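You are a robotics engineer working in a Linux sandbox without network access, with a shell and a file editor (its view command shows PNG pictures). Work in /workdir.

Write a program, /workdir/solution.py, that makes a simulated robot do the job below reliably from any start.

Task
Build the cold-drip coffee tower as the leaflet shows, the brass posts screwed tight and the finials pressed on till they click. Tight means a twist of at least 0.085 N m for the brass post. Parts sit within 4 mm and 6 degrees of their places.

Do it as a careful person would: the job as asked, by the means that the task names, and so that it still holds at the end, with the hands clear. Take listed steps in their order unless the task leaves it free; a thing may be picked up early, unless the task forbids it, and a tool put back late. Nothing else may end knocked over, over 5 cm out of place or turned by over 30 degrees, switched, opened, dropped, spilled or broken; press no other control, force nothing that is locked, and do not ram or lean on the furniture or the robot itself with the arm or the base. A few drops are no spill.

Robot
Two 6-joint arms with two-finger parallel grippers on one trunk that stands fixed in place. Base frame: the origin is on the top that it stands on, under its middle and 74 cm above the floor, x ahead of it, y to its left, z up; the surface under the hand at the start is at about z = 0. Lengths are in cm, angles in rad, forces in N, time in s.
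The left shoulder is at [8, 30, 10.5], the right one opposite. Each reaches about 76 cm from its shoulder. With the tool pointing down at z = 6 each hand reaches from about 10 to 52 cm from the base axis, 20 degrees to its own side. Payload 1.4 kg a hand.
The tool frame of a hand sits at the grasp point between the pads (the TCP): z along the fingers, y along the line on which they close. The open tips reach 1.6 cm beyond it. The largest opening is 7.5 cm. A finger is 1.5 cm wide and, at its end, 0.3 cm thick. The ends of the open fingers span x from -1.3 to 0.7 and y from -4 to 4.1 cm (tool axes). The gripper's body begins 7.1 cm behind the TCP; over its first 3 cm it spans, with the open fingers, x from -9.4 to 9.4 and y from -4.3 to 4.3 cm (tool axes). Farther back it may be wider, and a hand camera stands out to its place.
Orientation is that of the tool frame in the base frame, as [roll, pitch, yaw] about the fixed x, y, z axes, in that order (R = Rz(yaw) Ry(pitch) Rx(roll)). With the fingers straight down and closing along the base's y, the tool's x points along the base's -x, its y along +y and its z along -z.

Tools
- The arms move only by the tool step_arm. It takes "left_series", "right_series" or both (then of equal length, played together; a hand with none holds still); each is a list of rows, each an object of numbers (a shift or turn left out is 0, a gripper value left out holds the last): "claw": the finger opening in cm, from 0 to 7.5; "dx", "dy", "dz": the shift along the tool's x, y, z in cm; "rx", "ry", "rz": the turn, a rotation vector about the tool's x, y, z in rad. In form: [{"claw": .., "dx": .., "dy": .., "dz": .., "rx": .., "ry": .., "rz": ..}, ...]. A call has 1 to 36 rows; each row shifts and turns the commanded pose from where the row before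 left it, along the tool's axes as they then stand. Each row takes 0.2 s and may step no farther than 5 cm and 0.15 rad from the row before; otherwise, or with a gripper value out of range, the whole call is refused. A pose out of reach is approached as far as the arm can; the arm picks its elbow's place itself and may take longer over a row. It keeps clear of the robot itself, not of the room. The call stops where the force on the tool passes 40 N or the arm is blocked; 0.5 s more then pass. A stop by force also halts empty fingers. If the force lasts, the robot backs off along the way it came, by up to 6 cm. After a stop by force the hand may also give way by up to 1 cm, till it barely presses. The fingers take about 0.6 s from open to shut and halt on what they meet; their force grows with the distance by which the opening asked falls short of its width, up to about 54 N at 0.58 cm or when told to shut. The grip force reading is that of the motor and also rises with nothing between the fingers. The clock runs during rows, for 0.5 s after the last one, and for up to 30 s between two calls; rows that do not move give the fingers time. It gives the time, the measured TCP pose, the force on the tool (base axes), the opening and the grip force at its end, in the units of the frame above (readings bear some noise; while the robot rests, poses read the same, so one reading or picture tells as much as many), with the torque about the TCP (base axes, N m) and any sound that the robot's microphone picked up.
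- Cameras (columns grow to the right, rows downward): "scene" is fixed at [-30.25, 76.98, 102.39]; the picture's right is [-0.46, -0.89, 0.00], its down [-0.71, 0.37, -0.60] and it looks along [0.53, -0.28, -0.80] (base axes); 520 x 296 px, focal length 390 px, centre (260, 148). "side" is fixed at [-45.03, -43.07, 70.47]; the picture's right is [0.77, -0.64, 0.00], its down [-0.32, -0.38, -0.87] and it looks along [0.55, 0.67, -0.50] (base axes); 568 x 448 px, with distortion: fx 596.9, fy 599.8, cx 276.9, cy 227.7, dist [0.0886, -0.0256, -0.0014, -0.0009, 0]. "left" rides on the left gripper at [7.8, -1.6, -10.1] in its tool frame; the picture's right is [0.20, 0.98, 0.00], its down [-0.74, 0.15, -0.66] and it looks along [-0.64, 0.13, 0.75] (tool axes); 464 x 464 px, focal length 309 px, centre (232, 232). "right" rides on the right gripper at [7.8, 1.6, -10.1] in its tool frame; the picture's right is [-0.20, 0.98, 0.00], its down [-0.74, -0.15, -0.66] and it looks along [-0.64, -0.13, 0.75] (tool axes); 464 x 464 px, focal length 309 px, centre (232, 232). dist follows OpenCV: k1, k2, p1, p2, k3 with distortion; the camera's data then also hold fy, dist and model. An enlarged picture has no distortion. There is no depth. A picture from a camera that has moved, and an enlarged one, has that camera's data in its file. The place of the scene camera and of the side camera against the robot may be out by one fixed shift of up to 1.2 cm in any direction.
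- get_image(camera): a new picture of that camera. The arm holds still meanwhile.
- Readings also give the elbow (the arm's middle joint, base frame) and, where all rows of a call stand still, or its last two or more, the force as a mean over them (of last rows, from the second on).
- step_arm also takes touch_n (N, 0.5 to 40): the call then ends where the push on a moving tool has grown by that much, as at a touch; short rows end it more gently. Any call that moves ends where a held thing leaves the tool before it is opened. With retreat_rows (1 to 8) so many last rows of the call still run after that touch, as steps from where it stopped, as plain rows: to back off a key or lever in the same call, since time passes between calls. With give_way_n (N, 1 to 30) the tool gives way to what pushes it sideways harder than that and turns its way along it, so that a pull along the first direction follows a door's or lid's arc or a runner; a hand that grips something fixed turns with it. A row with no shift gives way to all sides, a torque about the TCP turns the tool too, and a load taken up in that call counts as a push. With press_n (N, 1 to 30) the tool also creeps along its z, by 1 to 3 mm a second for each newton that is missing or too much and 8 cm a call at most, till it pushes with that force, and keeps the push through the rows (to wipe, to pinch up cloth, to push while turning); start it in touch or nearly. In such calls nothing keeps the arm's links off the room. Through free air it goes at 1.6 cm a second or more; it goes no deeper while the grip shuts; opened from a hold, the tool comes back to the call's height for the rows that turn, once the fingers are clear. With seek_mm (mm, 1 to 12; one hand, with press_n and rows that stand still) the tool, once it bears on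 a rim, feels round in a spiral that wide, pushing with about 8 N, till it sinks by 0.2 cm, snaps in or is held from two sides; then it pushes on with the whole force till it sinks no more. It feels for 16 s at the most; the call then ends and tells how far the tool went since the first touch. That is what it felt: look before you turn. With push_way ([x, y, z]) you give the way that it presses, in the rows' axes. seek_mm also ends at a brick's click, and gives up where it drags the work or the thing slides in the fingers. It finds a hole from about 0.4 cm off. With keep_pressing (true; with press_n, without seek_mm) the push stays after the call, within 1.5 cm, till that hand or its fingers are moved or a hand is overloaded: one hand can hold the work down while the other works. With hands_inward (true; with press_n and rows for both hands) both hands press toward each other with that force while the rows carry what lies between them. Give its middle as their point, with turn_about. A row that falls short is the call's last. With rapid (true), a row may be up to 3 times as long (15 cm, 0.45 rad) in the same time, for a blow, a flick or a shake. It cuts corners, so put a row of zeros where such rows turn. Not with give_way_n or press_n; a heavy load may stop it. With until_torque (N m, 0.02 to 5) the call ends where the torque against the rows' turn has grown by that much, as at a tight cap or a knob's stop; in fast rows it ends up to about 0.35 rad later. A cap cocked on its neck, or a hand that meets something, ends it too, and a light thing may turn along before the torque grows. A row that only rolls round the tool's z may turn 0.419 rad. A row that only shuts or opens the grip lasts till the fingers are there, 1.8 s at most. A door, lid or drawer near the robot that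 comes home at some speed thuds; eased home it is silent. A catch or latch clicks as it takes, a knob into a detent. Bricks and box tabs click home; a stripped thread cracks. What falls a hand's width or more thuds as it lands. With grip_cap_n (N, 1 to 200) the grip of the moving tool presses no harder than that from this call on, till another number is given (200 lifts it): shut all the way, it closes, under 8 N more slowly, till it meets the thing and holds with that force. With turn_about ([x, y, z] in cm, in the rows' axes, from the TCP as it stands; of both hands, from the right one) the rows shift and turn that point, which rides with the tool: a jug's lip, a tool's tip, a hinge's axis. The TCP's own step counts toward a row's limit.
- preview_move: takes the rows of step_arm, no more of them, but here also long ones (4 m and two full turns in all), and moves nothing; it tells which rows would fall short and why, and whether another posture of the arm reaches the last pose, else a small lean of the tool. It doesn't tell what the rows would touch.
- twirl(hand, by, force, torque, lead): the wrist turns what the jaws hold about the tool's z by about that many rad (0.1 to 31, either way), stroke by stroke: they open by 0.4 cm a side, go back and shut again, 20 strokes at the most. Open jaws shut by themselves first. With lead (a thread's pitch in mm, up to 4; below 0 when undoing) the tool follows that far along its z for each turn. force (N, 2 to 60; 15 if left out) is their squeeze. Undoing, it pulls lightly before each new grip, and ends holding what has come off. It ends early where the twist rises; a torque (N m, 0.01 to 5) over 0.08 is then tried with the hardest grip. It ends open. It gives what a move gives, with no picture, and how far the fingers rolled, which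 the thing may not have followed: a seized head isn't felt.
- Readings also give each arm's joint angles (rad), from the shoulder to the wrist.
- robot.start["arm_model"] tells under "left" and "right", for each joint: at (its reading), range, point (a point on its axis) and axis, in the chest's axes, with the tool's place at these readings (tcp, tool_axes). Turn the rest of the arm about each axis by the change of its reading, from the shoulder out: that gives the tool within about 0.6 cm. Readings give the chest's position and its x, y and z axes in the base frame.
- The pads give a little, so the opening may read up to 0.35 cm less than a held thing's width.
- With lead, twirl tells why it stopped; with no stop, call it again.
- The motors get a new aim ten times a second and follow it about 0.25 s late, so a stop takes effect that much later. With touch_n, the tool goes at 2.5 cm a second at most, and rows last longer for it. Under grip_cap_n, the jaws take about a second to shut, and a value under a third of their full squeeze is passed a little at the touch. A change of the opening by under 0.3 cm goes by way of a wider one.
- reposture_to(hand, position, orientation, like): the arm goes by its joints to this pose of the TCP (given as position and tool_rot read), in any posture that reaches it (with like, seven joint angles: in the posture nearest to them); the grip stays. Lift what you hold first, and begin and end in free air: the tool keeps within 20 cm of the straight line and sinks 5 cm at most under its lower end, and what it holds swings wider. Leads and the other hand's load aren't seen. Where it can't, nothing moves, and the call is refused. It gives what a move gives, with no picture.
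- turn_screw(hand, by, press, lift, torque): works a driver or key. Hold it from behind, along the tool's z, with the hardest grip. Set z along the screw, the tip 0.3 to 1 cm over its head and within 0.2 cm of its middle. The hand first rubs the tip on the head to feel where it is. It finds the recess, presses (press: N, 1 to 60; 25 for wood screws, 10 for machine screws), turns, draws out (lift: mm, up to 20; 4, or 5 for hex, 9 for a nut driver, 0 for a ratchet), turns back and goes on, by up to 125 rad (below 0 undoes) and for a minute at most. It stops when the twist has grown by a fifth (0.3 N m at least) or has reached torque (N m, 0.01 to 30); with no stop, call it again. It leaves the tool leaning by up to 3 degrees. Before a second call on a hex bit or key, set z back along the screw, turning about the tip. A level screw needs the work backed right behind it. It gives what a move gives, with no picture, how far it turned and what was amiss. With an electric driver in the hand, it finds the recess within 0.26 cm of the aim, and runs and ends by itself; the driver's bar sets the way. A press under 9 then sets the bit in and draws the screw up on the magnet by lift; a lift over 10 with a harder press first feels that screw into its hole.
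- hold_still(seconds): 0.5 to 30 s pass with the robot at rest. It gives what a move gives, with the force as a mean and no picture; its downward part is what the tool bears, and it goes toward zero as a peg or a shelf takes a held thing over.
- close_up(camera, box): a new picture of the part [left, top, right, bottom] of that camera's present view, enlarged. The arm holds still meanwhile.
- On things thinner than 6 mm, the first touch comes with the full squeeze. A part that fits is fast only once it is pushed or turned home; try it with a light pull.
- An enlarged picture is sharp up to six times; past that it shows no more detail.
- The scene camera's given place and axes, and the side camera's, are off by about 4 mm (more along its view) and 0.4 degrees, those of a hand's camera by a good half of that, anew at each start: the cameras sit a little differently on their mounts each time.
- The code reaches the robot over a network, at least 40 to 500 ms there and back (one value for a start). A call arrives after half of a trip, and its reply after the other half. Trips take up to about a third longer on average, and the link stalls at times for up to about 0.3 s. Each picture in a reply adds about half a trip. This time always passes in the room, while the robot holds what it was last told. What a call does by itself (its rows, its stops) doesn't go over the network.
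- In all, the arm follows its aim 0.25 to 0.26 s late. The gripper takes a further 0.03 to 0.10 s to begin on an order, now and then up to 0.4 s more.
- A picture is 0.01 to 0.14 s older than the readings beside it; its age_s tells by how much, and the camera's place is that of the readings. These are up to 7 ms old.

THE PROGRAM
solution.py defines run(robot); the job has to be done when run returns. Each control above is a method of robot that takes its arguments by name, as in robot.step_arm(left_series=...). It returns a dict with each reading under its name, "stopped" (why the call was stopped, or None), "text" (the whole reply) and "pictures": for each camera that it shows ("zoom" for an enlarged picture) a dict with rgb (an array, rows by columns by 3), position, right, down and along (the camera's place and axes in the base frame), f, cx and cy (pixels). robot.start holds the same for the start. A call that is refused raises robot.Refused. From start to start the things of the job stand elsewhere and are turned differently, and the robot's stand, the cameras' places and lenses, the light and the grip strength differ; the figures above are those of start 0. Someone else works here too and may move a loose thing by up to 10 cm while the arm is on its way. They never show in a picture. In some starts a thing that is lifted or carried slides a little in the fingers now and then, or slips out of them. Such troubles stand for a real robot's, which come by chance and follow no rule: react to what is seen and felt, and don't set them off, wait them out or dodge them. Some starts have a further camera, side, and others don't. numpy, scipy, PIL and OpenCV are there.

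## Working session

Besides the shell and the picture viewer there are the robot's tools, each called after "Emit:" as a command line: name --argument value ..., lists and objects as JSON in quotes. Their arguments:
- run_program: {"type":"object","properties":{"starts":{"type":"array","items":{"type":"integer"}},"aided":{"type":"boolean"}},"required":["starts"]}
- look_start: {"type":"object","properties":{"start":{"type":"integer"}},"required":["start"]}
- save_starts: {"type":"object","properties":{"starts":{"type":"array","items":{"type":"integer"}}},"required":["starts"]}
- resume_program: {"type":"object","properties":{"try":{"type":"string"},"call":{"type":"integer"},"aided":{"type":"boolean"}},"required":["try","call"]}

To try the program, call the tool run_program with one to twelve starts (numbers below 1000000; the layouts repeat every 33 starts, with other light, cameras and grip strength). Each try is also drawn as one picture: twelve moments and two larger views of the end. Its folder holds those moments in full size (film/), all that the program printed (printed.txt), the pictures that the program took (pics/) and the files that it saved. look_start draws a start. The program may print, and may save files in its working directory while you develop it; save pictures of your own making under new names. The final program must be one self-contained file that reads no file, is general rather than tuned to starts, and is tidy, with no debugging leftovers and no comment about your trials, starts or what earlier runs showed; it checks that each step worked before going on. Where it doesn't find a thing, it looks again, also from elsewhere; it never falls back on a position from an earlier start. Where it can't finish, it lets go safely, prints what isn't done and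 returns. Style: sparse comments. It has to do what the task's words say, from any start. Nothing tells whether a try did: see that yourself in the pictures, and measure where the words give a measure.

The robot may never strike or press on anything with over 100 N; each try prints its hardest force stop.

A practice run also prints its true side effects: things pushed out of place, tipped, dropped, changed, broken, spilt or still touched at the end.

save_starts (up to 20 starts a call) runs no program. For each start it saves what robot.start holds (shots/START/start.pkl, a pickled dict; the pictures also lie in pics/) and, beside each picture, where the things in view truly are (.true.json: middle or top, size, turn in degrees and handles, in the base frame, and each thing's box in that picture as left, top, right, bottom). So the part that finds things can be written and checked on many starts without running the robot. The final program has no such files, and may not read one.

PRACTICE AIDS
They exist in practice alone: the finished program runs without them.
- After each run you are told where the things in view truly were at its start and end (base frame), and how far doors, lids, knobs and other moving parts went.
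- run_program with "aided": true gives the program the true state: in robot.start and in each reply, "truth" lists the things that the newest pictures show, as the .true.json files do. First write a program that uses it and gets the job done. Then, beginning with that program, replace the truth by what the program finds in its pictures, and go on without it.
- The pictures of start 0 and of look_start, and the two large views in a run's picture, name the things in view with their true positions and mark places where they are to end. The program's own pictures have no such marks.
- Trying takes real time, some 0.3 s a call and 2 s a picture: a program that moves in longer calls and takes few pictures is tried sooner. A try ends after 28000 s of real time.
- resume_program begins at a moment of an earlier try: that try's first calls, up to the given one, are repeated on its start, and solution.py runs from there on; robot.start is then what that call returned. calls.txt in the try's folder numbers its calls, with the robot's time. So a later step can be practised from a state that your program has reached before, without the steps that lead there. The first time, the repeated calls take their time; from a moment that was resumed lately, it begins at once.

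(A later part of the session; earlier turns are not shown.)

```bash
cd /workdir; cat src/h_job.py
```

```text
# ---------------------------------------------------------------- the job

class Builder(Bench):
    def __init__(self, robot):
        super().__init__(robot)
        self.setbacks = 0

    def whim(self):
        """A random cost, so that what has failed is tried in another way."""
        return 0.4 * self.setbacks * self.rng.random()

    def built(self, kind):
        return [part for part in self.parts if part.kind == kind and part.state == 'built']

    def holder(self):
        return next((arm for arm in self.arms.values() if arm.load), None)

    def loose(self, kind):
        return [part for part in self.parts if part.kind == kind and part.state == 'loose']

    def nearest_arms(self, part):
        return sorted(self.arms.values(), key=lambda arm: norm(arm.foot - part.position()))

    # -------- planning

    def plan(self, sources, seat):
        """The stations at which a hand takes a part and sets it down: at the seat or, if no one grip serves well, on the table."""
        @functools.cache
        def space(arm, place):
            lifted = [place.parent] if place in sources else [source.parent for source in sources if source.parent.way or fallen]
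            return self.space(arm, lifted, True, 0.05)

        @functools.cache
        def choices(hand, place):
            arm, (_, grip) = hands[hand]
            yaw = yaw_of((place.parent if place in sources else self.base).pose())
            return stations(space(arm, place), place, grip, yaw + HEADINGS, self.whim)

        def leg(origins, goal):
            options = []
            for hand, (_, (lean, _)) in enumerate(hands):
                extra = 0.5 * ((lean - 22 * DEG) / (25 * DEG)) ** 2 + self.whim()
                for origin in [origin for origin in origins if (fallen or choices(hand, goal)) and choices(hand, origin)]:
                    turns = len(HEADINGS) // 3 if seat.kind == 'deck' and origin.parent and goal.parent else 1
                    options += [(extra, *[[station for k, station in choices(hand, place).items() if k % turns == turn]
                                          for place in (origin, goal)]) for turn in range(turns)]
            return best_pair(options)

        def tight(route):
            return sum(station.tight() for station in route) if route else 9

        def upright():
            best = leg(sources, seat)
            if tight(best) and not (best and seat.kind == 'valve'):
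                ends = [best_of([s for hand in range(len(hands)) for place in places for s in choices(hand, place).values()])
                        for places in (sources, [seat])]
                for place in self.free_places(seat.kind, arms) if all(ends) else []:
                    if tight(best) > tight(ends) and (first := leg(sources, place)) and (second := leg([place], seat)):
                        best = min(best, first + second, key=tight)
            return best

        def raising():
            goals = [seat] if seat.kind == 'valve' else self.standing_places(seat.kind, arms, 6)
            for goal in goals:
                if route := leg(sources, goal):
                    return route
            for place in self.lying_places(seat.kind, arms):
                if (route := leg(sources, place)) and any(leg([place], goal) for goal in goals):
                    return route
            return None

        arms, fallen = self.nearest_arms(sources[0].parent), sources[0].tilt > 0
        hands = list(itertools.product(arms, lying_grips(seat.kind) if fallen else grips_of(seat.kind)))
        route = raising() if fallen else upright()
        if not route:
            self.daring = min(self.daring + 1, 4)
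            raise Trouble(f'no way to carry the {seat.kind}')
        return route[:2]

    def free_spots(self, radius, arms):
        """Spots of the table that are clear within that radius, those first that suit these arms best."""
        space = self.space(arms[0], alone=True)
        spots = SPOTS[REACHED] * [1, 1, 0]
        room = np.array([(norm((space.points - spot)[:, :2], axis=1) - space.radii)[space.points[:, 2] < 20].min() for spot in spots])
        inside = (spots[:, :2] @ space.fence[:, :2].T + space.fence[:, 2]).max(1) < 2 - radius
        cost = sum(((norm((spots - arm.foot)[:, :2], axis=1) - 30) / 12) ** 2 for arm in arms) - np.minimum(room - radius, 7) / 2
        return [spots[k] for k in np.argsort(cost) if inside[k] and room[k] > radius + 2][:14]

    def free_places(self, kind, arms, tilt=0.0):
        return [Place(kind, None, spot, open_way(kind, 0, 0.3), tilt) for spot in self.free_spots(RADIUS[kind], arms)]

    def standing_places(self, kind, arms, count):
        """Where a part can be stood up. A squat one rights itself from a tilt."""
        tilts = np.array([0, 12, 25, 35] if kind == 'filter' else [0, 12, 25] if kind == 'finial' else [0]) * DEG
        return [place for tilt in tilts for arm in arms for place in self.free_places(kind, [arm], tilt)[:count]]

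    def lying_places(self, kind, arms):
        spots = [spot for arm in arms for spot in self.free_spots(max(HEIGHT[kind] / 2, RADIUS[kind]), [arm])[:6]]
        return [Place(kind, None, spot - rz(yaw) @ (HEIGHT[kind] / 2, 0, 0), open_way(kind, 0, 0.3), LYING[kind], yaw)
                for spot in spots for yaw in HEADINGS[::5]]

    def access(self, part, coming=()):
        """0 if a hand can take the part well with these further points in the way, 1 if barely, 2 if not at all."""
        place, grade = place_of(part), 2
        spaces = [self.space(arm, [part], True, 0.05, coming) for arm in self.nearest_arms(part)]
        for (_, grip), space in itertools.product(sorted(grips_of(part.kind), key=lambda grip: abs(grip[0] - 28 * DEG)), spaces):
            if best := best_of(stations(space, place, grip, HEADINGS[::2], float).values()):
                grade = int(best.tight())
            if grade == 0:
                break
        return grade

    def plan_delivery(self, arm, place):
        grip, yaw = inverse(arm.load.relative()), yaw_of(self.base.pose())
        headings = yaw + (heading_of(grip) + np.arange(3) * 120 * DEG if place.kind == 'deck' and place.parent else HEADINGS)
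        return best_of(stations(self.space(arm, alone=True, spare=0.03), place, grip, headings, self.whim).values())

    # -------- taking

    def approach(self, station, postures=()):
        """Takes the hand over the station, with the other arm out of the way of these postures too."""
        arm = station.arm
        postures = [*np.linspace(arm.q, station.top, 4), station.way[0][1], *postures]
        self.make_way(self.other(arm), np.vstack([station.space.body(q) for q in postures]))
        self.go(arm, station.top, None if arm.load else station.place.opening)

    def rise(self, station):
        """Lifts the hand out of the column over a place."""
        arm, place = station.arm, station.place
        done = place.floor + (arm.pose() - station.poses[0])[2, 3]
        pivot = station.point + UP * done
        space = self.space(arm, spare=0.0)
        for top in np.arange(place.top - done, 0.3, -1.0):
            way = space.column(arm.pose(), pivot, np.linspace(0, top, int(top) + 2)[1:], place.plumb - done - 0.3)
            if way:
                self.follow(arm, [pose for pose, _ in way], step=2.0)
                return

    def reach_round(self, planned, postures=()):
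        """Brings the open fingers round the part, and makes sure on the way that it is still where it was thought."""
        arm, kind, part = planned.arm, planned.place.kind, planned.place.parent
        over = apply(part.pose(), SURFACE[kind])[:, 2].max() - apply(planned.poses[0], TIPS)[:, 2].min() + 1.0
        height = planned.place.top + 0.1
        self.approach(planned, postures)
        try:
            for stop in [over, -1] if planned.place.top > over + 2.5 else [-1]:
                self.look(arm)
                if not part.matched:
                    self.doubt(part)
                    raise Trouble(f'the {kind} is not where it was')
                place = place_of(part) if planned.place.tilt else planned.place
                station = Station(self.space(arm, [part], spare=0.015), place, planned.heading, planned.grip)
                if (part.kind != kind or part.fallen() != (planned.place.tilt > 0) or norm(station.point - planned.point) > 1.5
                        or station.rooms.min() < -0.1):
                    raise Trouble(f'the {kind} has to be taken in another way')
                poses = [station.pose_at(h) for h in [*station.heights[::-1], stop] if max(stop, 0) <= h < height]
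                self.follow(arm, poses, step=1.8, rest=1)
                if norm((arm.pose() - poses[-1])[:3, 3]) > 0.3:
                    self.follow(arm, poses[-1:], rest=1)
                height = stop
        except Trouble:
            self.rise(planned)
            raise

    def take(self, station):
        arm, place, part = station.arm, station.place, station.place.parent
        self.reach_round(station)
        self.claw(arm, 0, 25 if part.kind in GLASSES else 200)
        if not -0.5 < arm.width - GRIPS[part.kind][1] < 0.35:
            self.claw(arm, place.opening)
            self.rise(station)
            self.doubt(part)
            raise Trouble(f'the fingers missed the {part.kind}')
        if part.kind == 'deck' and 1 < part.position()[2] < 2:
            self.rests.append(np.c_[part.position()[:2] + np.vstack([circle(r, 12) for r in (1.5, 3.5, 5.5)]), np.full(36, 1.4)])
        self.in_rack.pop(part, None)
        part.attach(arm)
        part.loosen([0.07, 0.3, 0.07, 1 * DEG, 1 * DEG, 1 * DEG], at(PINCH))
        middle = apply(part.relative(), station.grip[:3, 3] * [0, 0, 1])
        if part.kind != 'deck':
            self.est.measure(part.motion_against(arm, arm.pose() @ at(middle))[1:2], [-middle[1]], [0.05])
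        arm.load, part.state, part.width, part.way, part.handled = part, 'held', arm.width, None, True
        self.rise(station)

    # -------- setting down

    def hold_pose(self, station, height, shift=(0, 0, 0)):
        """The pose of the tool at which its load is at that height over the place, shifted by (x, y, turn)."""
        place, grip, heading = station.place, inverse(station.arm.load.relative()), station.heading
        if place.kind == 'deck' and place.parent:
            heading += wrap(yaw_of(self.base.pose()) - heading + heading_of(grip), 120 * DEG)
        return place.holding(place.point() + rz(heading) @ (*shift[:2], height), heading + shift[2], grip)

    def height_over(self, station):
        """The height of the load over the place, with what the arm bends under a push."""
        return (station.arm.load.position() - station.place.point())[2] + 0.02 * max(station.arm.force[2] - 3, 0)

    def look_closely(self, arm, part, place):
        radius = RADIUS[part.kind] + 1.5
        ring = np.c_[circle(radius, 8), np.zeros(8)]
        return self.look(arm, np.vstack([ring + part.position() + UP * min(HEIGHT[part.kind], 4), ring + place.point()]))

    def line_up(self, station, height, shift):
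        arm, part = station.arm, station.arm.load
        for attempt in range(4):
            self.follow(arm, [self.hold_pose(station, height, shift)], step=1.0, rest=1)
            self.look_closely(arm, part, station.place)
            self.see_load(arm)
            wanted = self.hold_pose(station, height, shift) @ part.relative()
            points = np.c_[BOLTS, np.zeros(3)] if part.kind == 'deck' else np.zeros((1, 3))
            miss = norm((apply(wanted, points) - apply(part.pose(), points))[:, :2], axis=1).max()
            allowed = 0.07 + 0.02 * attempt + 0.04 * (len(points) > 1) if station.place.parent else 0.4
            if miss < allowed and tilt_of(inverse(wanted) @ part.pose()) < 1.5 * DEG:
                return

    def see_load(self, arm):
        if not arm.load.matched:
            arm.load.loosen(SLIDE, at(PINCH))
            self.look(arm)
            if not arm.load.matched:
                raise Trouble(f'the {arm.load.kind} is not seen in the fingers')

    def lower(self, station, floor, shift):
        """Lowers the load in short steps till it bears on something. Tells whether it got down to that height."""
        arm, goal = station.arm, self.height_over(station)
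        while goal > floor - 0.2 and not self.clicked:
            near = any(goal - 1.0 < z < goal + 0.5 for z in station.place.entries + [floor])
            goal = max(goal - (0.35 if near else 0.8), floor - 0.2)
            self.follow(arm, [self.hold_pose(station, goal, shift)], step=0.5, free=False, rest=1)
            if arm.force[2] > TOUCH or self.height_over(station) > goal + LAG:
                break
        return self.clicked or self.height_over(station) < floor + 0.4

    def twist(self, station, shift):
        """Turns the load to and fro while it bears lightly, so that it finds its hole."""
        height = self.height_over(station) - 0.3
        poses = [self.hold_pose(station, height, shift + turn * UP) for turn in (0, -0.1, -0.2, -0.1, 0, 0.1, 0.2, 0.1, 0)]
        self.follow(station.arm, poses, step=1.0, turn=0.08, free=False, rest=1)

    def insert(self, station):
        kind, entries, floor = station.place.kind, station.place.entries, station.place.floor
        for entry, below in zip(entries, [entry + HOVER for entry in entries[1:]] + [floor]):
            for shift in SHIFTS * (1, 1, kind == 'deck'):
                self.line_up(station, entry + HOVER, shift)
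                if self.lower(station, below, shift):
                    break
                if RADIUS[kind] < 1:
                    self.twist(station, shift)
                    if self.lower(station, below, shift):
                        break
                self.look(station.arm)
            else:
                raise Trouble(f'the {kind} does not go in')

    def press_home(self, arm):
        """Pushes the load straight down, harder and harder, till it clicks."""
        for force in range(10, 34, 4):
            if not self.clicked and norm(arm.force) < 28:
                self.play(arm, [pushing(arm.q, arm.frames(), arm.load.position(), force)], step=8, free=False, rest=2)
        if not self.clicked:
            raise Trouble('the finial did not click')

    def bring_down(self, station):
        arm, place = station.arm, station.place
        above = [pose for pose, height in zip(station.poses, station.heights) if height > place.plumb + 0.01]
        self.follow(arm, above[::-1], step=1.8)
        if place.parent:
            self.insert(station)
        else:
            self.line_up(station, HOVER + 0.3, SHIFTS[0])
            self.lower(station, -0.05, SHIFTS[0])
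        if place.kind == 'finial' and place.parent:
            self.press_home(arm)
        if arm.force[2] > TOUCH:
            self.follow(arm, [self.hold_pose(station, self.height_over(station) - 0.05)], step=0.5, free=False, rest=1)

    def set_down(self, station):
        arm, place, part = station.arm, station.place, station.arm.load
        self.approach(station)
        tower = [other for other, line in self.look(arm).items() if other.state == 'built' and len(line.uv) > 30]
        if place.parent and tower and not any(other.matched for other in tower):
            self.find_tower(arm)
            raise Trouble('the tower is not where it was')
        self.see_load(arm)
        station = Station(self.space(arm, spare=0.01), place, station.heading, inverse(part.relative()))
        if station.rooms.min() < -0.1 or place.parent and self.holds_badly(arm):
            raise Trouble(f'the {part.kind} has to be set down in another way')
        self.clicked = False
        try:
            self.bring_down(station)
        except Trouble:
            if not (self.clicked and arm.load):
                self.rise(station)
                raise
        M = part.pose()
        self.claw(arm, place.opening)
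        arm.load, part.state = None, 'loose'
        if place.parent:
            self.base.loosen(spread(0.03, 0, 0, 0.2))
            part.way = place.way
            self.suppose_seated(part, place)
        elif lies(M):
            part.reset(None, frame(M[:3, :3], station.point), spread(1, 0.05, 0.5, 6))
        else:
            part.reset(None, at(place.offset, yaw_of(M)), spread(0.2 + place.tilt, 0.03, 0.3, 1.5))
        part.trusted = part.pose()
        self.rise(station)
        return part

    def holds_badly(self, arm):
        """Tells whether the load has slid so far that it is better taken anew."""
        return apply(inverse(arm.load.relative()), PINCH)[2] > GRIPS[arm.load.kind][0] + 2.1 and arm.load.kind != 'valve'

    def suppose_seated(self, part, place, doubt=1):
        yaw = yaw_of(inverse(place.parent.pose()) @ part.pose())
        part.reset(place.parent, at(place.offset, yaw), doubt * spread(0.15, 0.35, 2.5, 1))

    def find_tower(self, arm):
        self.base.loosen(spread(4, 0, 0, 8))
        for _ in range(3):
            self.look(arm)
            if self.base.matched:
                return
            self.peek([arm], apply(self.base.pose(), SURFACE['base'][::7]), None, 60)

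    def confirm(self, arm, part, place):
        """Checks by sight that a part sits in its place, unless nothing of it can be seen."""
        misses = 0
        for attempt in range(6):
            if attempt:
                self.suppose_seated(part, place, 1 + misses // 2)
                lines = self.peek(self.free_arms(), apply(part.pose(), SURFACE[part.kind][::7]), None, 45)
            else:
                lines = self.look(arm)
            if part in lines:
                miss, tilt = part.relative()[:3, 3] - place.offset, tilt_of(part.relative()) * max(RADIUS[part.kind], 2) ** 0.5
                if lines[part].quality > 0.55 and norm(miss[:2]) < 0.36 and -0.4 < miss[2] < 0.33 and tilt < 5.5 * DEG:
                    return
                misses += 1
            if misses > 3 or misses > 1 and attempt == 5:
                part.state = 'loose'
                if not part.matched:
                    self.lose(part)
                raise Trouble(f'the {part.kind} does not sit in its place')
        self.suppose_seated(part, place)

    def settle(self, part, place, slack_):
        """Takes into the estimate that a part rests in its place."""
        M = part.relative()
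        miss = np.r_[M[:3, 3] - place.offset, np.cross(UP, M[:3, 2])[:2]]
        G = part.motion_against(place.parent, place.parent.pose() @ at(M[:3, 3]))[:5]
        self.est.measure(G, -miss, spread(slack_, 0.05, 0.4, 0)[:5])

    # -------- screwing

    def plan_strokes(self, post):
        """The station from which the post can be turned farthest, and the headings of a stroke."""
        best, least, place = None, np.inf, place_of(post)
        for arm in self.arms.values():
            space, point = self.space(arm, [post], True), place.point()
            for lean in LEANS[(LEANS >= 0) & (LEANS < 0.6)]:
                run, grip, extra = [], grip_of('brass', lean), 1.5 * lean + self.whim() + norm((point - arm.foot)[:2]) / 50
                for heading in bearing(arm.side, point) + np.arange(120, -121, -10) * DEG if extra - 3.6 < least else []:
                    q = space.aim(at(point, heading) @ grip)
                    run = run + [heading] if q is not None and slack(q) > 0.1 and space.clearance(q, place.opening) > 0.8 else []
                    cost = extra - min(len(run) * 10 * DEG, 3.6)
                    if len(run) > 4 and cost < least:
                        start = best_of([Station(space, place, h, grip, point, 0.3 * (run[0] - h)) for h in run[::2]])
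                        if start:
                            best, least = (start, np.array(run)), cost
        if not best:
            raise Trouble('no way to turn the brass post')
        return best

    def tighten(self, post):
        """Turns the post stroke by stroke till it stops the hand twice running."""
        station, sweep = self.plan_strokes(post)
        arm, place, stops = station.arm, station.place, 0

        def heading():
            return sweep.mean() + wrap(heading_of(arm.pose()) - sweep.mean())

        def turn_to(goal, sink=0.0, turn=0.135, **options):
            headings = np.linspace(heading(), goal, int(abs(goal - heading()) / 0.15) + 2)[1:]
            return self.follow(arm, [at(place.point() - UP * sink, h) @ station.grip for h in headings], 4, turn, **options)

        self.reach_round(station, [q for h in sweep[::3] if (q := station.space.aim(at(place.point(), h) @ station.grip)) is not None])
        try:
            for _ in range(int(45 / np.ptp(sweep)) + 4):
                if stops == 0 or heading() - sweep[-1] < 0.8:
                    turn_to(min(sweep[0], sweep[-1] + 1.2) if stops else sweep[0])
                self.claw(arm, 0, 200)
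                if arm.width < 1.2:
                    raise Trouble('the fingers missed the brass post')
                before = heading()
                stopped = turn_to(sweep[-1], 0.12, 0.06 if stops else 0.135, free=False, until_torque=0.16 if stops else 0.12)
                post.turned += before - heading()
                stops = 0 if not stopped else stops + 1 if before - heading() < 0.6 else 1
                self.claw(arm, place.opening)
                if stops > 1 and post.turned > 14 or stops > 4:
                    return arm
            raise Trouble('the brass post does not get tight')
        finally:
            if arm.width < place.opening - 0.5:
                self.claw(arm, place.opening)
            turn_to(station.heading)
            self.rise(station)

    # -------- the steps

    def put_aside(self, arm):
        kind = arm.load.kind
        standing_up, laid_down = self.standing_places(kind, [arm], 14), self.lying_places(kind, [arm]) if kind in LYING else []
        for place in laid_down + standing_up if kind == 'valve' else standing_up + laid_down:
            if station := self.plan_delivery(arm, place):
                return self.set_down(station)
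        raise Trouble(f'no place to put the {kind} down')

    def carry(self, sources, place):
        """Takes a part for the place. Tells whether it is now in the hand; if not, it was set down on the way there."""
        start, end = self.plan(sources, place)
        self.take(start)
        if end.place.parent:
            return True
        self.set_down(self.plan_delivery(start.arm, end.place) or end)
        return False

    def clear_behind(self, seat):
        """Brings parts forward that could not be reached well once the seat is filled."""
        coming = [seat.point() + SURFACE[seat.kind]]
        for part in self.parts:
            movable = part.state == 'loose' and part.kind != 'valve' and not part.way and not part.fallen()
            if movable and 0 < self.access(part, coming) > self.access(part):
                for place in self.free_places(part.kind, self.nearest_arms(self.base)[:1])[:1]:
                    self.carry([place_of(part)], place)

    def fetch(self, seat):
        """Gets a part for the seat into a hand that can set it there."""
        for _ in range(5):
            self.search(lambda: not any(part.lost() and part.kind == seat.kind for part in self.parts), 10)
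            if not self.search(lambda: self.loose(seat.kind)):
                raise Trouble(f'the {seat.kind} is not found')
            parts = self.loose(seat.kind)
            parts = [part for part in parts if part.way] or [part for part in parts if part.fallen()][:1] or parts
            if self.carry([place_of(part) for part in parts], seat):
                return
        raise Trouble(f'no way to carry the {seat.kind}')

    def bring(self, seat):
        """Sets a part of the right kind on the seat. Returns it and the arm that did it."""
        if self.holder() and self.holder().load.kind != seat.kind:
            self.put_aside(self.holder())
        if not self.holder():
            if self.setbacks < 4:
                self.clear_behind(seat)
            self.fetch(seat)
        arm = self.holder()
        station = self.plan_delivery(arm, seat)
        if not station or self.holds_badly(arm) or self.setbacks % 4 == 3 and seat.kind != 'valve':
            self.put_aside(arm)
            raise Trouble(f'the {seat.kind} has to be taken anew')
        part = self.set_down(station)
        part.state = 'built'
        return part, arm

    def fit(self, seat):
        """Carries out one step of the leaflet, with new attempts where something goes wrong."""
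        self.setbacks, self.daring, part = 0, 0, None
        while True:
            try:
                if not part or part.state != 'built':
                    part, arm = self.bring(seat)
                if part.kind != 'finial' and part.turned < 6:
                    self.confirm(arm, part, seat)
                if part.kind != 'brass':
                    return self.settle(part, seat, 0.1)
                part.reset(self.base, at(seat.offset), spread(0.05, 0.2, 1, 0))
                arm = self.tighten(part)
                part.reset(self.base, at(seat.offset - UP * THREAD), spread(0.02, 0.05, 0.4, 0))
                self.base.loosen(spread(0.1, 0, 0, 1))
                return self.look(arm)
            except Trouble as trouble:
                self.setbacks += 1
                if self.setbacks > 11:
                    raise
                print(f'{trouble}; trying again')

    def seat_for(self, kind):
        """The next free seat for that kind of part."""
        if kind == 'brass':
            seats = [Place(kind, self.base, (*xy, 2.4 + THREAD)) for xy in BOLTS]
        elif kind == 'deck':
            seats = [Place(kind, self.base, (0, 0, 21.4 if self.built(kind) else 11.6))]
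        else:
            below, z = RESTS_ON[kind]
            parents = sorted(self.built(below), key=lambda part: -part.position()[2])
            seats = [Place(kind, parent, (0, 0, z)) for parent in (parents if kind in ('black', 'finial') else parents[:1])]
        seats = [seat for seat in seats if all(norm(part.position() - seat.point()) > 2 for part in self.built(kind))]
        return max(seats, key=lambda seat: norm((seat.point() - self.nearest_arms(self.base)[0].foot)[:2]))

    def find_studs(self):
        for _ in range(6):
            if self.base.sharpest < 0.11:
                self.base.state = 'built'
                return
            if not self.search(lambda: self.base.state != 'missing'):
                break
            self.peek(self.arms.values(), np.c_[circle(6, 6), np.zeros(6)] + self.base.middle(), None, 36)
        raise Trouble('the studs of the base are not seen')

    def leave(self):
        """Lets go of whatever is held and takes both hands away from the tower."""
        for arm in self.arms.values():
            with contextlib.suppress(Trouble):
                if arm.load:
                    self.put_aside(arm)
            with contextlib.suppress(Trouble):
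                self.make_way(arm, self.base.position() + np.array([(*p, z) for p in circle(8, 12) for z in range(0, 33, 4)]))


RESTS_ON = {
    'beaker': ('base', 1.25), 'collar': ('beaker', 6.7), 'narrow': ('deck', -0.55), 'filter': ('narrow', 1.8),
    'spreader': ('narrow', 5.9), 'black': ('brass', 10.2), 'finial': ('black', 9.8), 'wide': ('deck', -0.62),
    'valve': ('wide', 0.3), 'lid': ('wide', 6.5),
}
LEAFLET = [*['brass'] * 3, 'beaker', 'collar', 'deck', 'narrow', 'filter', 'spreader', *['black'] * 3, 'deck', *['finial'] * 3,
           'wide', 'valve', 'lid']


def run(robot):
    builder, steps = Builder(robot), list(LEAFLET)
    try:
        builder.survey()
        builder.find_studs()
        while steps:
            builder.fit(builder.seat_for(steps[0]))
            steps.pop(0)
    except (Trouble, robot.Refused) as trouble:
        print(f'Stopped: {trouble}. Not done: {", ".join(steps)}.')
    builder.leave()
```

```bash
cd /workdir; cat src/f_bench.py
```

```text
# ---------------------------------------------------------------- the bench

class Trouble(Exception):
    """Something did not go as planned."""


class Blocked(Trouble):
    """A move was stopped."""


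class Part(Node):
    """A part that is missing, loose, held or built."""

    def __init__(self, est, kind):
        super().__init__(est, kind, np.eye(4), np.ones(6))
        self.state, self.matched, self.doubts, self.sharpest, self.fits = 'missing', False, 0, np.inf, {}
        self.ray = None  # the one direction from which it has been seen so far
        self.trusted = None  # where it last was for sure
        self.handled, self.width, self.way, self.turned = False, 0.0, None, 0.0

    def lost(self):
        return self.state == 'missing' and self.trusted is not None

    def fallen(self):
        return self.state == 'loose' and lies(self.pose())

    def middle(self):
        return apply(self.pose(), UP * HEIGHT[self.kind] / 2)


LOOSE_KINDS = ['base', 'deck', 'deck', 'collar', 'lid', *GLASSES, 'spreader', 'filter', 'finial', 'finial', 'finial']
ALIKE = {kind: family for family in (GLASSES, ('spreader', 'filter')) for kind in family}
BOLTED = ('base', 'deck')
SLIDE = np.array([0.5, 0.04, 0.5, 1.5 * DEG, 7 * DEG, 1.5 * DEG])


def trial(picture, M, members, others, blocks, sigma=spread(1.5, 0.03, 0.3, 0)):
    """Fits (kind, place) members of a frame near M to one picture, apart from the estimate. Returns outlines and pose."""
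    est, picture = Filter(), copy.copy(picture)
    picture.camera = Node(est, 'camera', picture.camera.pose(), np.zeros(6))
    holder = Node(est, 'holder', M, sigma)
    holder.reset(None, M, sigma)
    nodes = [Node(est, kind, at(place), spread(0.05, 0, 0, 0), holder) for kind, place in members]

    def outlines():
        hiding = others + [(node, node.pose()) for node in nodes]
        return [line for line in (Outline(picture, node, hiding, blocks) for node in nodes) if len(line.uv) >= 8]

    return fit_outlines(est, outlines, (est.x.copy(), est.P.copy()), (9, 6, 4, 3) if lies(M) else (4, 3))[0], holder.pose()


def bolt_yaw(picture, part, others, blocks):
    """The turn of the base or a deck at which its three studs or holes fit best, or None if that is not plain."""
    M, C = part.pose(), picture.camera.pose()
    eye, yaws, scores = C[:3, 3], np.arange(0, 360, 1.5) * DEG, []
    _, _, z0, z1, r, _, _, _ = SHAPES[part.kind][-1]
    if z1 > z0:
        across = unit(np.cross(UP, eye - M[:3, 3]))
        offsets = np.array([s * r * across + z * UP for s in (1, -1) for z in np.linspace(z0 + 0.15, z1 - 0.15, 4)])
        way = np.tile(UP, (8, 1))
    else:
        offsets, way = np.c_[circle(r, 8), np.full(8, z1)], np.c_[circle(1, 8)[:, ::-1] * [-1, 1], np.zeros(8)]
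    X = (M[:3, 3] + 5.5 * np.c_[np.cos(yaws), np.sin(yaws), 0 * yaws][:, None] + offsets).reshape(-1, 3)
    uv = picture.project(X, C)[0]
    along = picture.project(X + 0.01 * np.tile(way, (len(yaws), 1)), C)[0] - uv
    seen = picture.inside(uv) & unhidden(X, eye, blocks, 0.2)
    for other, N in others:
        if other is not part:
            seen &= ~hidden_by(other.kind, apply(inverse(N), X), apply(inverse(N), eye))
    x, y = np.clip(uv, 0, picture.size - 1).astype(int).T
    strength = np.where(seen, picture.edge_maps(1)[direction_bin(along[:, ::-1] * [-1, 1]), y, x], 0)
    scores = strength.reshape(3, -1, 8).mean(2).sum(0)
    best = np.argmax(scores)
    rival = scores[np.abs(wrap(yaws[:len(scores)] - yaws[best], 120 * DEG)) > 12 * DEG].max()
    return yaws[best] if scores[best] > max(0.9, 1.5 * rival) else None


def slides(picture, part, blocks):
    """Motions between the fingers, in the tool's frame, after which a held part's outline lies well on edges."""
    M, tool = part.relative(), part.parent.pose()
    C = inverse(tool) @ picture.camera.pose()
    eye = apply(inverse(M), C[:3, 3])
    X, way = outline(part.kind, eye, norm(eye), 0.25)
    shown = ~hidden_by(part.kind, X, eye) & unhidden(apply(tool @ M, X), picture.camera.position(), blocks, 0.1)
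    X, way, scale = X[shown], way[shown], 2 ** int(np.log2(picture.focal[0] / 130))
    steps = np.array(list(itertools.product(np.arange(-3.3, 1, 0.15), np.arange(-0.9, 1, 0.15))))
    shifts, maps, found = steps @ [M[:3, 2], np.cross(M[:3, 2], (0, 1, 0))], picture.edge_maps(scale), []
    for angle in np.arange(-24, 25, 2) * DEG:
        turn = about(PINCH, (0, angle, 0))
        here, ahead = (picture.project(apply(turn @ M, points), C)[0] for points in (X, X + 0.01 * way))
        uv = picture.project(apply(turn @ M, X) + shifts[:, None], C)[0]
        x, y = np.moveaxis(np.clip(uv / scale, 0, np.array(maps.shape[:0:-1]) - 1).astype(int), -1, 0)
        seen = ((uv > 0) & (uv < picture.size)).all(-1)
        strength = maps[direction_bin((ahead - here)[:, ::-1] * [-1, 1]), y, x] * seen
        scores = strength.sum(1) / np.maximum(seen.sum(1), 0.6 * len(X) + 1) - 0.01 * norm(steps, axis=1)
        found.append((scores.max(), at(shifts[np.argmax(scores)]) @ turn))
    return [max(found[k:k + 5], key=lambda pair: pair[0])[1] for k in range(0, len(found), 5)]


class Bench:
    """What is known of the robot and the things, and the ways to move and to look."""

    def __init__(self, robot):
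        self.robot, self.est = robot, Filter()
        self.arms = {side: Arm(self.est, side, robot.start) for side in SIDES}
        self.parts = [Part(self.est, kind) for kind in LOOSE_KINDS + [kind for kind, _ in RACK]]
        self.rack, self.base = Part(self.est, 'rack'), self.parts[0]
        self.in_rack = dict(zip(self.parts[len(LOOSE_KINDS):], RACK))
        self.cameras, self.views, self.table, self.rests, self.clicked = {}, {}, {}, [], False
        for name, data in robot.start['pictures'].items():
            self.add_camera(name, data)
        self.unseen, self.rng = np.ones(len(SPOTS)), np.random.default_rng(0)
        self.daring = 0  # how much of the safety margins is given up because no way was found
        self.known_free = [(x, 30 * s) for x in (-14, 6) for s in (1, -1)]
        self.known_free += [p for arm in self.arms.values() for p in arm.foot[:2] + circle(6, 8)]
        self.known_free += [p for arm in self.arms.values() for p in arm.position()[:2] + circle(4, 8)]

    def add_camera(self, name, data):
        if name in SIDES:
            local, sigma = inverse(self.arms[name].reading) @ camera_pose(data), [0.15, 0.15, 0.3, 0.005, 0.004, 0.004]
        else:
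            local, sigma = camera_pose(data), spread(0.9, 0.9, 0.4, 0.4)
        self.cameras[name] = Node(self.est, 'camera', local, sigma, self.arms.get(name))
        self.views[name] = Picture(self.cameras[name], data)

    def known(self):
        return [part for part in self.parts if part.state != 'missing']

    def missing(self):
        return [part for part in self.parts if part.state == 'missing']

    def blocks(self):
        return [piece for arm in self.arms.values() for piece in arm.blocks()] + [(block, np.eye(4)) for block in MAST]

    def other(self, arm):
        return self.arms['left' if arm.side == 'right' else 'right']

    # -------- moving

    def space(self, arm, without=(), alone=False, spare=0.06, coming=()):
        """What the arm has to keep clear of; if alone, the other arm is taken to have made way."""
        things = [part for part in self.parts + [self.rack] if part.state in ('loose', 'built') or part.lost() and not part.handled]
        points = [apply(part.pose(), SURFACE[part.kind]) for part in things if part not in without]
        other = self.other(arm)
        robot = robot_points(zip(LINK_BLOCKS[:3], links(other.side, FOLDED)) if alone else other.blocks())
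        fence = ConvexHull(self.known_free).equations
        return Space(arm, np.vstack([*points, *self.rests, *coming, PLATES]), robot, fence, spare, self.daring)

    def ground(self):
        """The height to travel above, since things may have been moved or not yet found."""
        return max([CRUISE] + [HEIGHT[part.kind] + STANDS_AT.get(part.kind, 0) for part in self.missing()])

    def call(self, name, **arguments):
        reply = getattr(self.robot, name)(**arguments)
        self.clicked |= any('heard' in line and ('snap' in line or 'click' in line) for line in reply['text'].splitlines())
        for arm in self.arms.values():
            arm.read(reply)
        return reply

    def play(self, arm, path, step=4.3, turn=0.135, claw=None, free=True, rest=0, **options):
        """Moves through the joint angles of path. Returns why it was stopped, if that was asked for by options."""
        rows = arm.rows(paced(arm.side, [arm.q] + list(path), step, turn)) + [{'dx': 0.0}] * rest
        if claw is not None:
            rows[0]['claw'] = float(claw)
        for chunk in np.array_split(np.array(rows), (len(rows) + 35) // 36):
            reply = self.call('step_arm', **{arm.side + '_series': list(chunk)}, **options)
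            if reply['stopped'] or 'out of reach' in reply['text']:
                arm.lose_command()
                arm.refused += [arm.q] * ('would meet' in reply['text'])
                self.check_load(arm, 'left the tool' in reply['text'])
                if options and reply['stopped']:
                    return reply['stopped']
                raise Blocked(f'the {arm.side} arm was stopped: {reply["stopped"] or "out of reach"}')
        self.check_load(arm)
        if free and norm(arm.force) < 12:
            arm.learn_command()
        return None

    def check_load(self, arm, gone=False):
        part = arm.load
        if not part or arm.width > 0.6 * part.width and not gone:
            return
        if part.kind in ('brass', 'black') and abs(arm.width - 0.75) < 0.15:
            part.local, part.width = part.local @ at(-3.6 * UP), arm.width
            part.loosen(2 * SLIDE, at(PINCH))
            raise Trouble(f'the {part.kind} post hangs by its pin')
        arm.load, part.trusted = None, at(part.middle() * [1, 1, 0])
        self.lose(part)
        raise Trouble(f'the {part.kind} slipped out of the fingers')

    def claw(self, arm, opening, force=None):
        reply = self.call('step_arm', **{arm.side + '_series': [{'claw': float(opening)}]}, **({'grip_cap_n': force} if force else {}))
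        if reply['stopped'] or 'out of reach' in reply['text']:
            arm.lose_command()

    def follow(self, arm, poses, step=1.5, turn=0.1, **options):
        """Moves the tool through true poses, on straight lines."""
        path, A = [], arm.pose()
        for B in poses:
            count = int(max(norm((B - A)[:3, 3]) / step, norm(rotvec(A[:3, :3].T @ B[:3, :3])) / turn) * 2) + 1
            path += [arm.aim(between(A, B, u)) for u in np.linspace(0, 1, count + 1)[1:]]
            A = B
        if any(q is None or slack(q) < -0.01 for q in path):
            raise Trouble(f'a pose is out of the {arm.side} arm\'s reach')
        return self.play(arm, [np.array(path)], step, turn, **options)

    def go(self, arm, goal, opening=None):
        """Moves to the joint angles goal by a clear way."""
        load = arm.load and (arm.load.kind, arm.load.relative())
        path = self.space(arm).route(goal, opening or arm.width, load, self.ground())
        if path is None:
            raise Trouble(f'no clear way for the {arm.side} arm')
        if opening and opening < arm.width - 1:
            self.claw(arm, opening)
        self.play(arm, path[1:], claw=opening)

    def make_way(self, arm, points):
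        """Parks the arm away from these points, unless it is well away from them."""
        def room(q):
            return tree.query(space.body(q), distance_upper_bound=18)[0].min().clip(0, 18)

        space, tree = self.space(arm), KDTree(points)
        present = room(arm.q)
        if present > 12:
            return
        goals = [(room(q), q) for q in PARKS if space.clearance(q, arm.width, None, self.ground()) > ROOMY]
        goals = [(travel(q, arm.q) - 5 * np.log1p(gap), q) for gap, q in goals if gap > 1.1 * present]
        for _, q in sorted(goals, key=lambda goal: goal[0])[:4]:
            with contextlib.suppress(Trouble):
                return self.go(arm, q)

    # -------- looking

    def snap(self, name, box=None):
        if box is None:
            return self.robot.get_image(camera=name)['pictures'][name]
        return self.robot.close_up(camera=name, box=[int(round(edge)) for edge in box])['pictures']['zoom']

    def look(self, arm, points=None):
        """Looks with a hand's camera, at all that it sees or closely at these points."""
        box = None
        if points is not None:
            view = self.views[arm.side]
            uv = np.clip(view.project(points)[0], 0, view.size)
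            size = np.clip(np.ptp(uv, axis=0).max(), view.size.min() / 2.5, view.size.min())
            corner = np.clip((uv.min(0) + uv.max(0) - size) / 2, 0, view.size - size)
            box = np.r_[corner, corner + size] if size < 0.8 * view.size.min() else None
        data = self.snap(arm.side, box)
        if arm.side not in self.cameras:
            self.add_camera(arm.side, data)
        return self.study(arm.side, data)

    def overview(self, name, weights):
        """Looks over the table in enlarged pictures of a fixed camera."""
        view = self.views[name]
        uv, depth = view.project(SPOTS + 2 * UP)
        wanted = view.inside(uv, 0) & (weights > 0.05 * weights.max()) & (depth > 10)
        if not wanted.any():
            return
        size = view.size / np.clip(np.median(depth[wanted]) / view.focal[0] / 0.14, 1.5, 4)
        low, high = np.maximum(uv[wanted].min(0) - 12, 0), np.minimum(uv[wanted].max(0) + 12, view.size)
        low = np.minimum(low, view.size - size)
        edges = [np.linspace(a, max(a, b - n), int(max(b - a - n, 0) / (n - 3) + 1.8)) for a, b, n in zip(low, high, size)]
        boxes = [np.r_[corner, corner + size] for corner in map(np.array, itertools.product(*edges))]
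        tiles = [self.snap(name, box) for box in boxes if ((uv[wanted] > box[:2]) & (uv[wanted] < box[2:])).all(1).any()]
        if tiles:
            self.study(name, stitched(tiles))

    def study(self, name, data):
        """Corrects the estimate by a picture and finds in it what is missing or has moved. Returns the outlines by part."""
        picture, est, blocks, known = Picture(self.cameras[name], data), self.est, self.blocks(), self.known()
        eye = picture.camera.position()
        coarseness = {part: norm(part.middle() - eye) / picture.focal[0] for part in known}
        if name in SIDES and self.arms[name].load:
            self.notice_slide(picture, self.arms[name].load, blocks)
        before, sure = (est.x.copy(), est.P.copy()), self.sure_of(picture.camera)
        lines = track(est, [(picture, part) for part in known if coarseness[part] < 0.3], known, blocks)
        plain, rejected = [line for line in lines if len(line.uv) > 0.7 * line.whole], False
        if not sure and sum(line.quality > 0.6 for line in lines) < max(2, 0.5 * len(plain)):
< truncated lines 282-294 >
...t.state == 'loose' and coarseness[line.part] < 0.2:
                line.part.doubts = 0 if line.part.matched else line.part.doubts + 1
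        if any(part.matched for part in self.in_rack):
            for part in self.in_rack:
                part.doubts = 0
        wanted = [part for part in self.parts if part.state == 'missing' or any(line.part is part for line in plain) and part.doubts]
        if wanted:
            self.discover(name, picture, wanted, blocks)
        for part in self.known():
            if part.state == 'loose' and part.doubts > 1:
                self.lose(part)
            elif part.state == 'loose' and part.matched and (part.kind in ALIKE or part.kind in BOLTED) and not part.fallen():
                self.identify(picture, part, blocks)
        return {line.part: line for line in lines}

    def notice_slide(self, picture, part, blocks):
        """Lets a held part have slid in the fingers if that fits the picture better."""
        def suppose(move, share):
            self.est.x, self.est.P, part.local = x.copy(), P.copy(), move @ local
            part.loosen(share * SLIDE, at(PINCH))

        def fit(move, share):
            suppose(move, share)
            lines = track(self.est, [(picture, part)], self.known(), blocks)
            return sum(line.quality * min(len(line.uv) / (0.7 * expected + 1), 1) for line in lines)

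        x, P, local, still = self.est.x, self.est.P, part.local, np.eye(4)
        expected = len(Outline(picture, part, self.all_but([part]), blocks).uv)
        options = [(fit(still, 0) + 0.1, still, 0), (fit(still, 1), still, 1)]
        suppose(still, 0)
        if options[0][0] < 0.85 and expected > 20:
            options += [(fit(move, 0.5) - 0.03, move, 0.5) for move in slides(picture, part, blocks)]
        suppose(*max(options, key=lambda option: option[0])[1:])

    def trust(self, part):
        """Takes a part to be where it seems, and the room round it to be free."""
        part.ray, part.trusted = None, part.pose()
        self.known_free += list(part.middle()[:2] + circle(max(RADIUS[part.kind], 4), 8))

    def doubt(self, part):
        if any(other.matched for other in self.in_rack):
            self.in_rack.pop(part, None)
        part.doubts += part.state == 'loose'
        if part.doubts > 1:
            self.lose(part)

    def sure_of(self, camera):
        J = camera.jacobian()[3:]
        return np.trace(J @ self.est.P @ J.T) < (1.5 * DEG) ** 2

    def lose(self, part):
        for member in self.in_rack if part in self.in_rack else [part]:
            member.state, member.doubts, member.sharpest, member.way = 'missing', 0, np.inf, None
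            if member.lost():
                member.reset(None, member.trusted, np.zeros(6))
        self.unseen = np.maximum(self.unseen, 1 if part.lost() and part.ray is None else 0.3)

    def discover(self, name, picture, wanted, blocks):
        """Looks for these parts in a picture, and notes which spots of the table it shows."""
        eye, (uv, depth) = picture.camera.position(), picture.project(SPOTS)
        shown = picture.inside(uv, 12) & (depth > 5) & REACHED
        shown[shown] = unhidden(SPOTS[shown], eye, blocks, 1.0)
        tints = tint(picture.smooth[tuple(uv[shown].astype(int).T[::-1])])
        tints = tints[(np.abs(tints[:, :2] - (0.08, -0.25)) < 0.15).all(1)]
        if len(tints) > 15:
            self.table[name] = np.median(tints, 0)
        if name not in self.table:
            return
        scan, found = Scan(picture, blocks, self.table[name]), []
        for finder in (self.find_rack, self.find_standing, self.find_lying):
            found += finder(scan, [part for part in wanted if part not in found], blocks)
        for part in found:
            part.matched, part.doubts = True, 0
        if found:
            track(self.est, [(picture, part) for part in found], self.known(), blocks, search=False)
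        self.unseen[shown] *= 0.6
        shown &= picture.inside(uv, 3 * picture.focal[0] / np.maximum(depth[:, None], 5))
        shown[shown] = unhidden(SPOTS[shown], eye, blocks, 2.5)
        for part, M in self.all_but([part for part in wanted if part not in found]):
            shown[shown] = ~hidden_by(part.kind, apply(inverse(M), SPOTS[shown]), apply(inverse(M), eye), -1.0)
        self.unseen[shown] *= np.interp(norm(SPOTS[shown] - eye, axis=1) / picture.focal[0], (0.15, 0.3), (0.12, 1))

    def all_but(self, parts):
        return [(part, part.pose()) for part in self.known() if part not in parts]

    def find_rack(self, scan, wanted, blocks):
        racked = [part for part in self.in_rack if part in wanted]
        members = [self.in_rack[part] for part in racked]
        for M in scan.rack_poses(members) if racked else []:
            lines, M = trial(scan.picture, M, members, self.all_but(wanted), blocks, spread(1.5, 0.03, 0.3, 5))
            if sum(line.quality > 0.6 for line in lines) >= max(0.55 * len(members), 1):
                self.rack.reset(None, M, spread(3, 0.03, 0.2, 5))
                self.rack.state = 'loose'
                for part in racked:
                    part.reset(self.rack, at(self.in_rack[part][1]), spread(0.08, 0.04, 0.6, 0))
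                    part.state, part.ray = 'loose', unit(part.middle() - scan.picture.camera.position())
                    if len(racked) > 2:
                        self.trust(part)
                return racked
        return []

    def find_standing(self, scan, wanted, blocks):
        guesses, singles = [], [part for part in wanted if part not in self.in_rack]
        for kind in {kind for part in singles for kind in ALIKE.get(part.kind, [part.kind])}:
            handled = any(part.handled for part in singles if part.kind == kind)
            poses, sigma = standing(STANDS_AT.get(kind, 0) / (1 + handled)), spread(1.5, 0.6 if handled else 0.03, 0.3, 0)
            guesses += [(kind, sigma, *peak) for peak in peaks(scan.scores(kind, poses), poses, 7 if kind == 'finial' else 4)]
        return self.adopt(scan.picture, guesses, wanted, blocks)

    def find_lying(self, scan, wanted, blocks):
        guesses = []
        for part in wanted:
            if part.trusted is not None and part.kind in LYING and part not in self.in_rack and (part.lost() or part.fallen()):
                poses, cells = lying(part.kind), REACHED & (norm((SPOTS - part.middle())[:, :2], axis=1) < 32)
                guesses += [(part.kind, spread(1.5, 0.4, 3, 6), *peak) for peak in peaks(scan.scores(part.kind, poses, cells), poses, 8)]
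        return self.adopt(scan.picture, guesses, wanted, blocks)

    def adopt(self, picture, guesses, wanted, blocks):
        """Gives the (kind, uncertainty, score, pose) guesses that hold up to wanted parts. Returns those parts."""
        def fitted(kind, M, sigma):
            lines, M = trial(picture, M, [(kind, (0, 0, 0))], self.all_but(wanted), blocks, sigma)
            return sum(line.quality for line in lines if len(line.uv) > 0.55 * line.whole), M

        sightings, found = [], []
        for kind, sigma, score, peak in guesses:
            quality, M = fitted(kind, peak, sigma)
            if quality > 0.58 and quality + score > 1.13 or quality > 0.68 and lies(M):
                sightings.append((quality + score + (kind in BOLTED), kind, M, sigma))
        for _, kind, M, sigma in sorted(sightings, key=lambda sighting: -sighting[0]):
            fitting = [part for part in wanted if part not in self.in_rack and kind in ALIKE.get(part.kind, [part.kind])]
            taken = any(norm((N - M)[:2, 3]) < RADIUS[kind] + RADIUS[part.kind] - 0.5
                        for part, N in self.all_but(wanted) if part.state == 'loose')
            if fitting and not taken and fitted(kind, M, sigma)[0]:
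                part = min(fitting, key=lambda part: norm((part.pose() - M)[:2, 3]) if part.lost() or part.doubts else 12 + (part.kind != kind))
                if part.state == 'missing' or norm((part.pose() - M)[:2, 3]) < 15:
                    part.reset(None, M @ at((0, 0, 0), yaw_of(part.pose())), sigma * [2, 2, 1, 1, 1, 1])
                    part.state, part.sharpest, part.fits, part.way = 'loose', np.inf, {kind: 1e-3}, None
                    part.ray = unit(part.middle() - picture.camera.position())
                    self.relabel(part)
                    found.append(part)
                    wanted = [other for other in wanted if other is not part]
        return found

    def identify(self, picture, part, blocks):
        """Tells parts that look alike apart, and finds the turn of studs and holes, in the sharpest picture so far."""
        coarseness = max(norm(part.middle() - picture.camera.position()) / picture.focal[0], 0.06)
        if coarseness > 0.8 * part.sharpest:
            return
        others = self.all_but([part])
        if part.kind in BOLTED:
            yaw = bolt_yaw(picture, part, others, blocks) if coarseness < 0.2 else None
            if yaw is not None:
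                turn = wrap(yaw - yaw_of(part.pose()), 120 * DEG)
                if part.sharpest == np.inf or abs(turn) > 3 * DEG:
                    part.reset(None, part.pose() @ at((0, 0, 0), turn), spread(1, 0.03, 0.3, 2.5))
                    track(self.est, [(picture, part)], self.known(), blocks, search=False)
                part.sharpest = coarseness
            return
        fits = {kind: trial(picture, part.pose(), [(kind, (0, 0, 0))], others, blocks)[0] for kind in ALIKE[part.kind]}
        if all(lines and len(lines[0].uv) > 0.7 * lines[0].whole for lines in fits.values()):
            part.sharpest, part.fits = coarseness, {kind: lines[0].quality / coarseness for kind, lines in fits.items()}
            self.relabel(part)

    def relabel(self, part):
        family = [other for other in self.parts if other.kind in ALIKE.get(part.kind, ()) and other.state in ('loose', 'missing')]
        kinds = [other.kind for other in family]
        gains = [[other.fits.get(kind, 0) for kind in kinds] for other in family]
        for other, k in zip(family, linear_sum_assignment(gains, maximize=True)[1] if family else []):
            if other.kind != kinds[k]:
                other.kind = kinds[k]
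                other.loosen(spread(0.5, 0, 0, 0))

    def likely(self):
        """How likely a missing part is at each spot of the table."""
        def near(parts, reach):
            around = np.array([part.position()[:2] for part in parts] or [(35, 0)])
            weights = REACHED * (np.exp(-(norm(SPOTS[:, None, :2] - around, axis=2).min(1) / reach) ** 2) + 0.01)
            return weights / weights.sum()

        weights = sum(near([part], 14) if part.lost() else near(self.known(), 22) for part in self.missing() or [self.base])
        for part in self.known():
            weights *= norm((SPOTS - part.position())[:, :2], axis=1) > RADIUS[part.kind] + 2 * (part in self.in_rack) + 1
        return 200 * weights * self.unseen

    def peek(self, arms, points, weights, farthest=60, ray=None):
        """Takes a hand's camera to where it sees most of the weighted points, though not along the ray, and looks."""
        def gain(arm, space, q, blocks):
            frames = space.frames(q)
            C = frames[6] @ self.cameras[arm.side].relative()
            uv, depth = self.views[arm.side].project(points, C)
            distance = norm(points - C[:3, 3], axis=1)
            shown = self.views[arm.side].inside(uv, 30) & (depth > 13) & (distance < farthest)
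            if ray is not None:
                shown &= norm(unit(points - C[:3, 3]) - ray, axis=1) > 0.3
            if blocks is None:
                shown &= uv[:, 1] < 0.62 * self.views[arm.side].size[1]
            else:
                shown[shown] = unhidden(points[shown], C[:3, 3], arm_blocks(arm.side, frames, arm.width) + blocks, 0.6)
            return weights[shown] @ (1.4 - distance[shown] / farthest) / (1 + 0.1 * travel(q, arm.q))

        choices, ground, weights = [], self.ground(), np.ones(len(points)) if weights is None else weights
        high = np.clip(points[:, 2].mean() / 25, 0, 1)
        for arm in arms:
            space, goals = self.space(arm), []
            for a, r, z, turn, lean in self.rng.uniform((-2, 17, 12, -1.4, -0.1), (2, 36, 30 + 14 * high, 1.4, 0.6 + high / 2), (500, 5)):
                goals.append(space.aim(hand_pose(arm.foot * [1, 1, 0] + rz(a) @ (r, 0, z), a + turn, lean)))
            goals = sorted((q for q in goals if q is not None), key=lambda q: -gain(arm, space, q, None))
            clear = itertools.islice((q for q in goals if space.clearance(q, arm.width, None, ground) > ROOMY + 0.5), 8)
            blocks = self.other(arm).blocks() + [(block, np.eye(4)) for block in MAST]
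            choices += [(gain(arm, space, q, blocks), arm, q) for q in clear]
        for _, arm, q in sorted(choices, key=lambda choice: -choice[0])[:4]:
            try:
                self.go(arm, q)
            except Trouble:
                continue
            return self.look(arm)
        return {}

    def free_arms(self):
        return [arm for arm in self.arms.values() if not arm.load]

    def verify(self, part):
        """Looks at a part that was seen only once from other directions, and drops it if it is not there."""
        for _ in range(2):
            if part.state == 'loose' and part.ray is not None:
                self.peek(self.free_arms(), apply(part.pose(), SURFACE[part.kind][::7]), None, 60, part.ray)
        if part.state == 'loose' and part.ray is not None:
            self.lose(part)

    def search(self, done, patience=26):
        """Looks from one place after another till done(). Tells whether it came to that."""
        fixed = [name for name in self.cameras if name not in SIDES]
        for attempt in range(patience + 1):
            for part in self.parts:
                self.verify(part)
            if done() or attempt == patience:
                return done()
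            if attempt % 6 == 4:
                self.overview(fixed[(attempt // 6 + 1) % len(fixed)], self.likely())
            else:
                self.peek(self.free_arms(), SPOTS, self.likely())

    def survey(self):
        """Finds all the parts and learns the errors of both arms."""
        for arm in self.arms.values():
            self.play(arm, [arm.q - (0, 0.22, 0, 0, 0, 0)], claw=OPEN)
        for name in self.cameras:
            if name not in SIDES and len(self.known()) < 10:
                self.overview(name, REACHED * (SPOTS[:, 0] < 66))
        for arm in self.arms.values():
            self.look(arm)
        for _ in range(2):
            for arm in self.arms.values():
                known, spots = [part.middle() for part in self.known()], self.likely() * bool(self.missing())
                self.peek([arm], np.vstack([SPOTS] + known), np.r_[spots, np.full(len(known), 0.3 if self.sure_of(arm) else 5)], 70)
        self.search(lambda: not self.missing(), 14)
```

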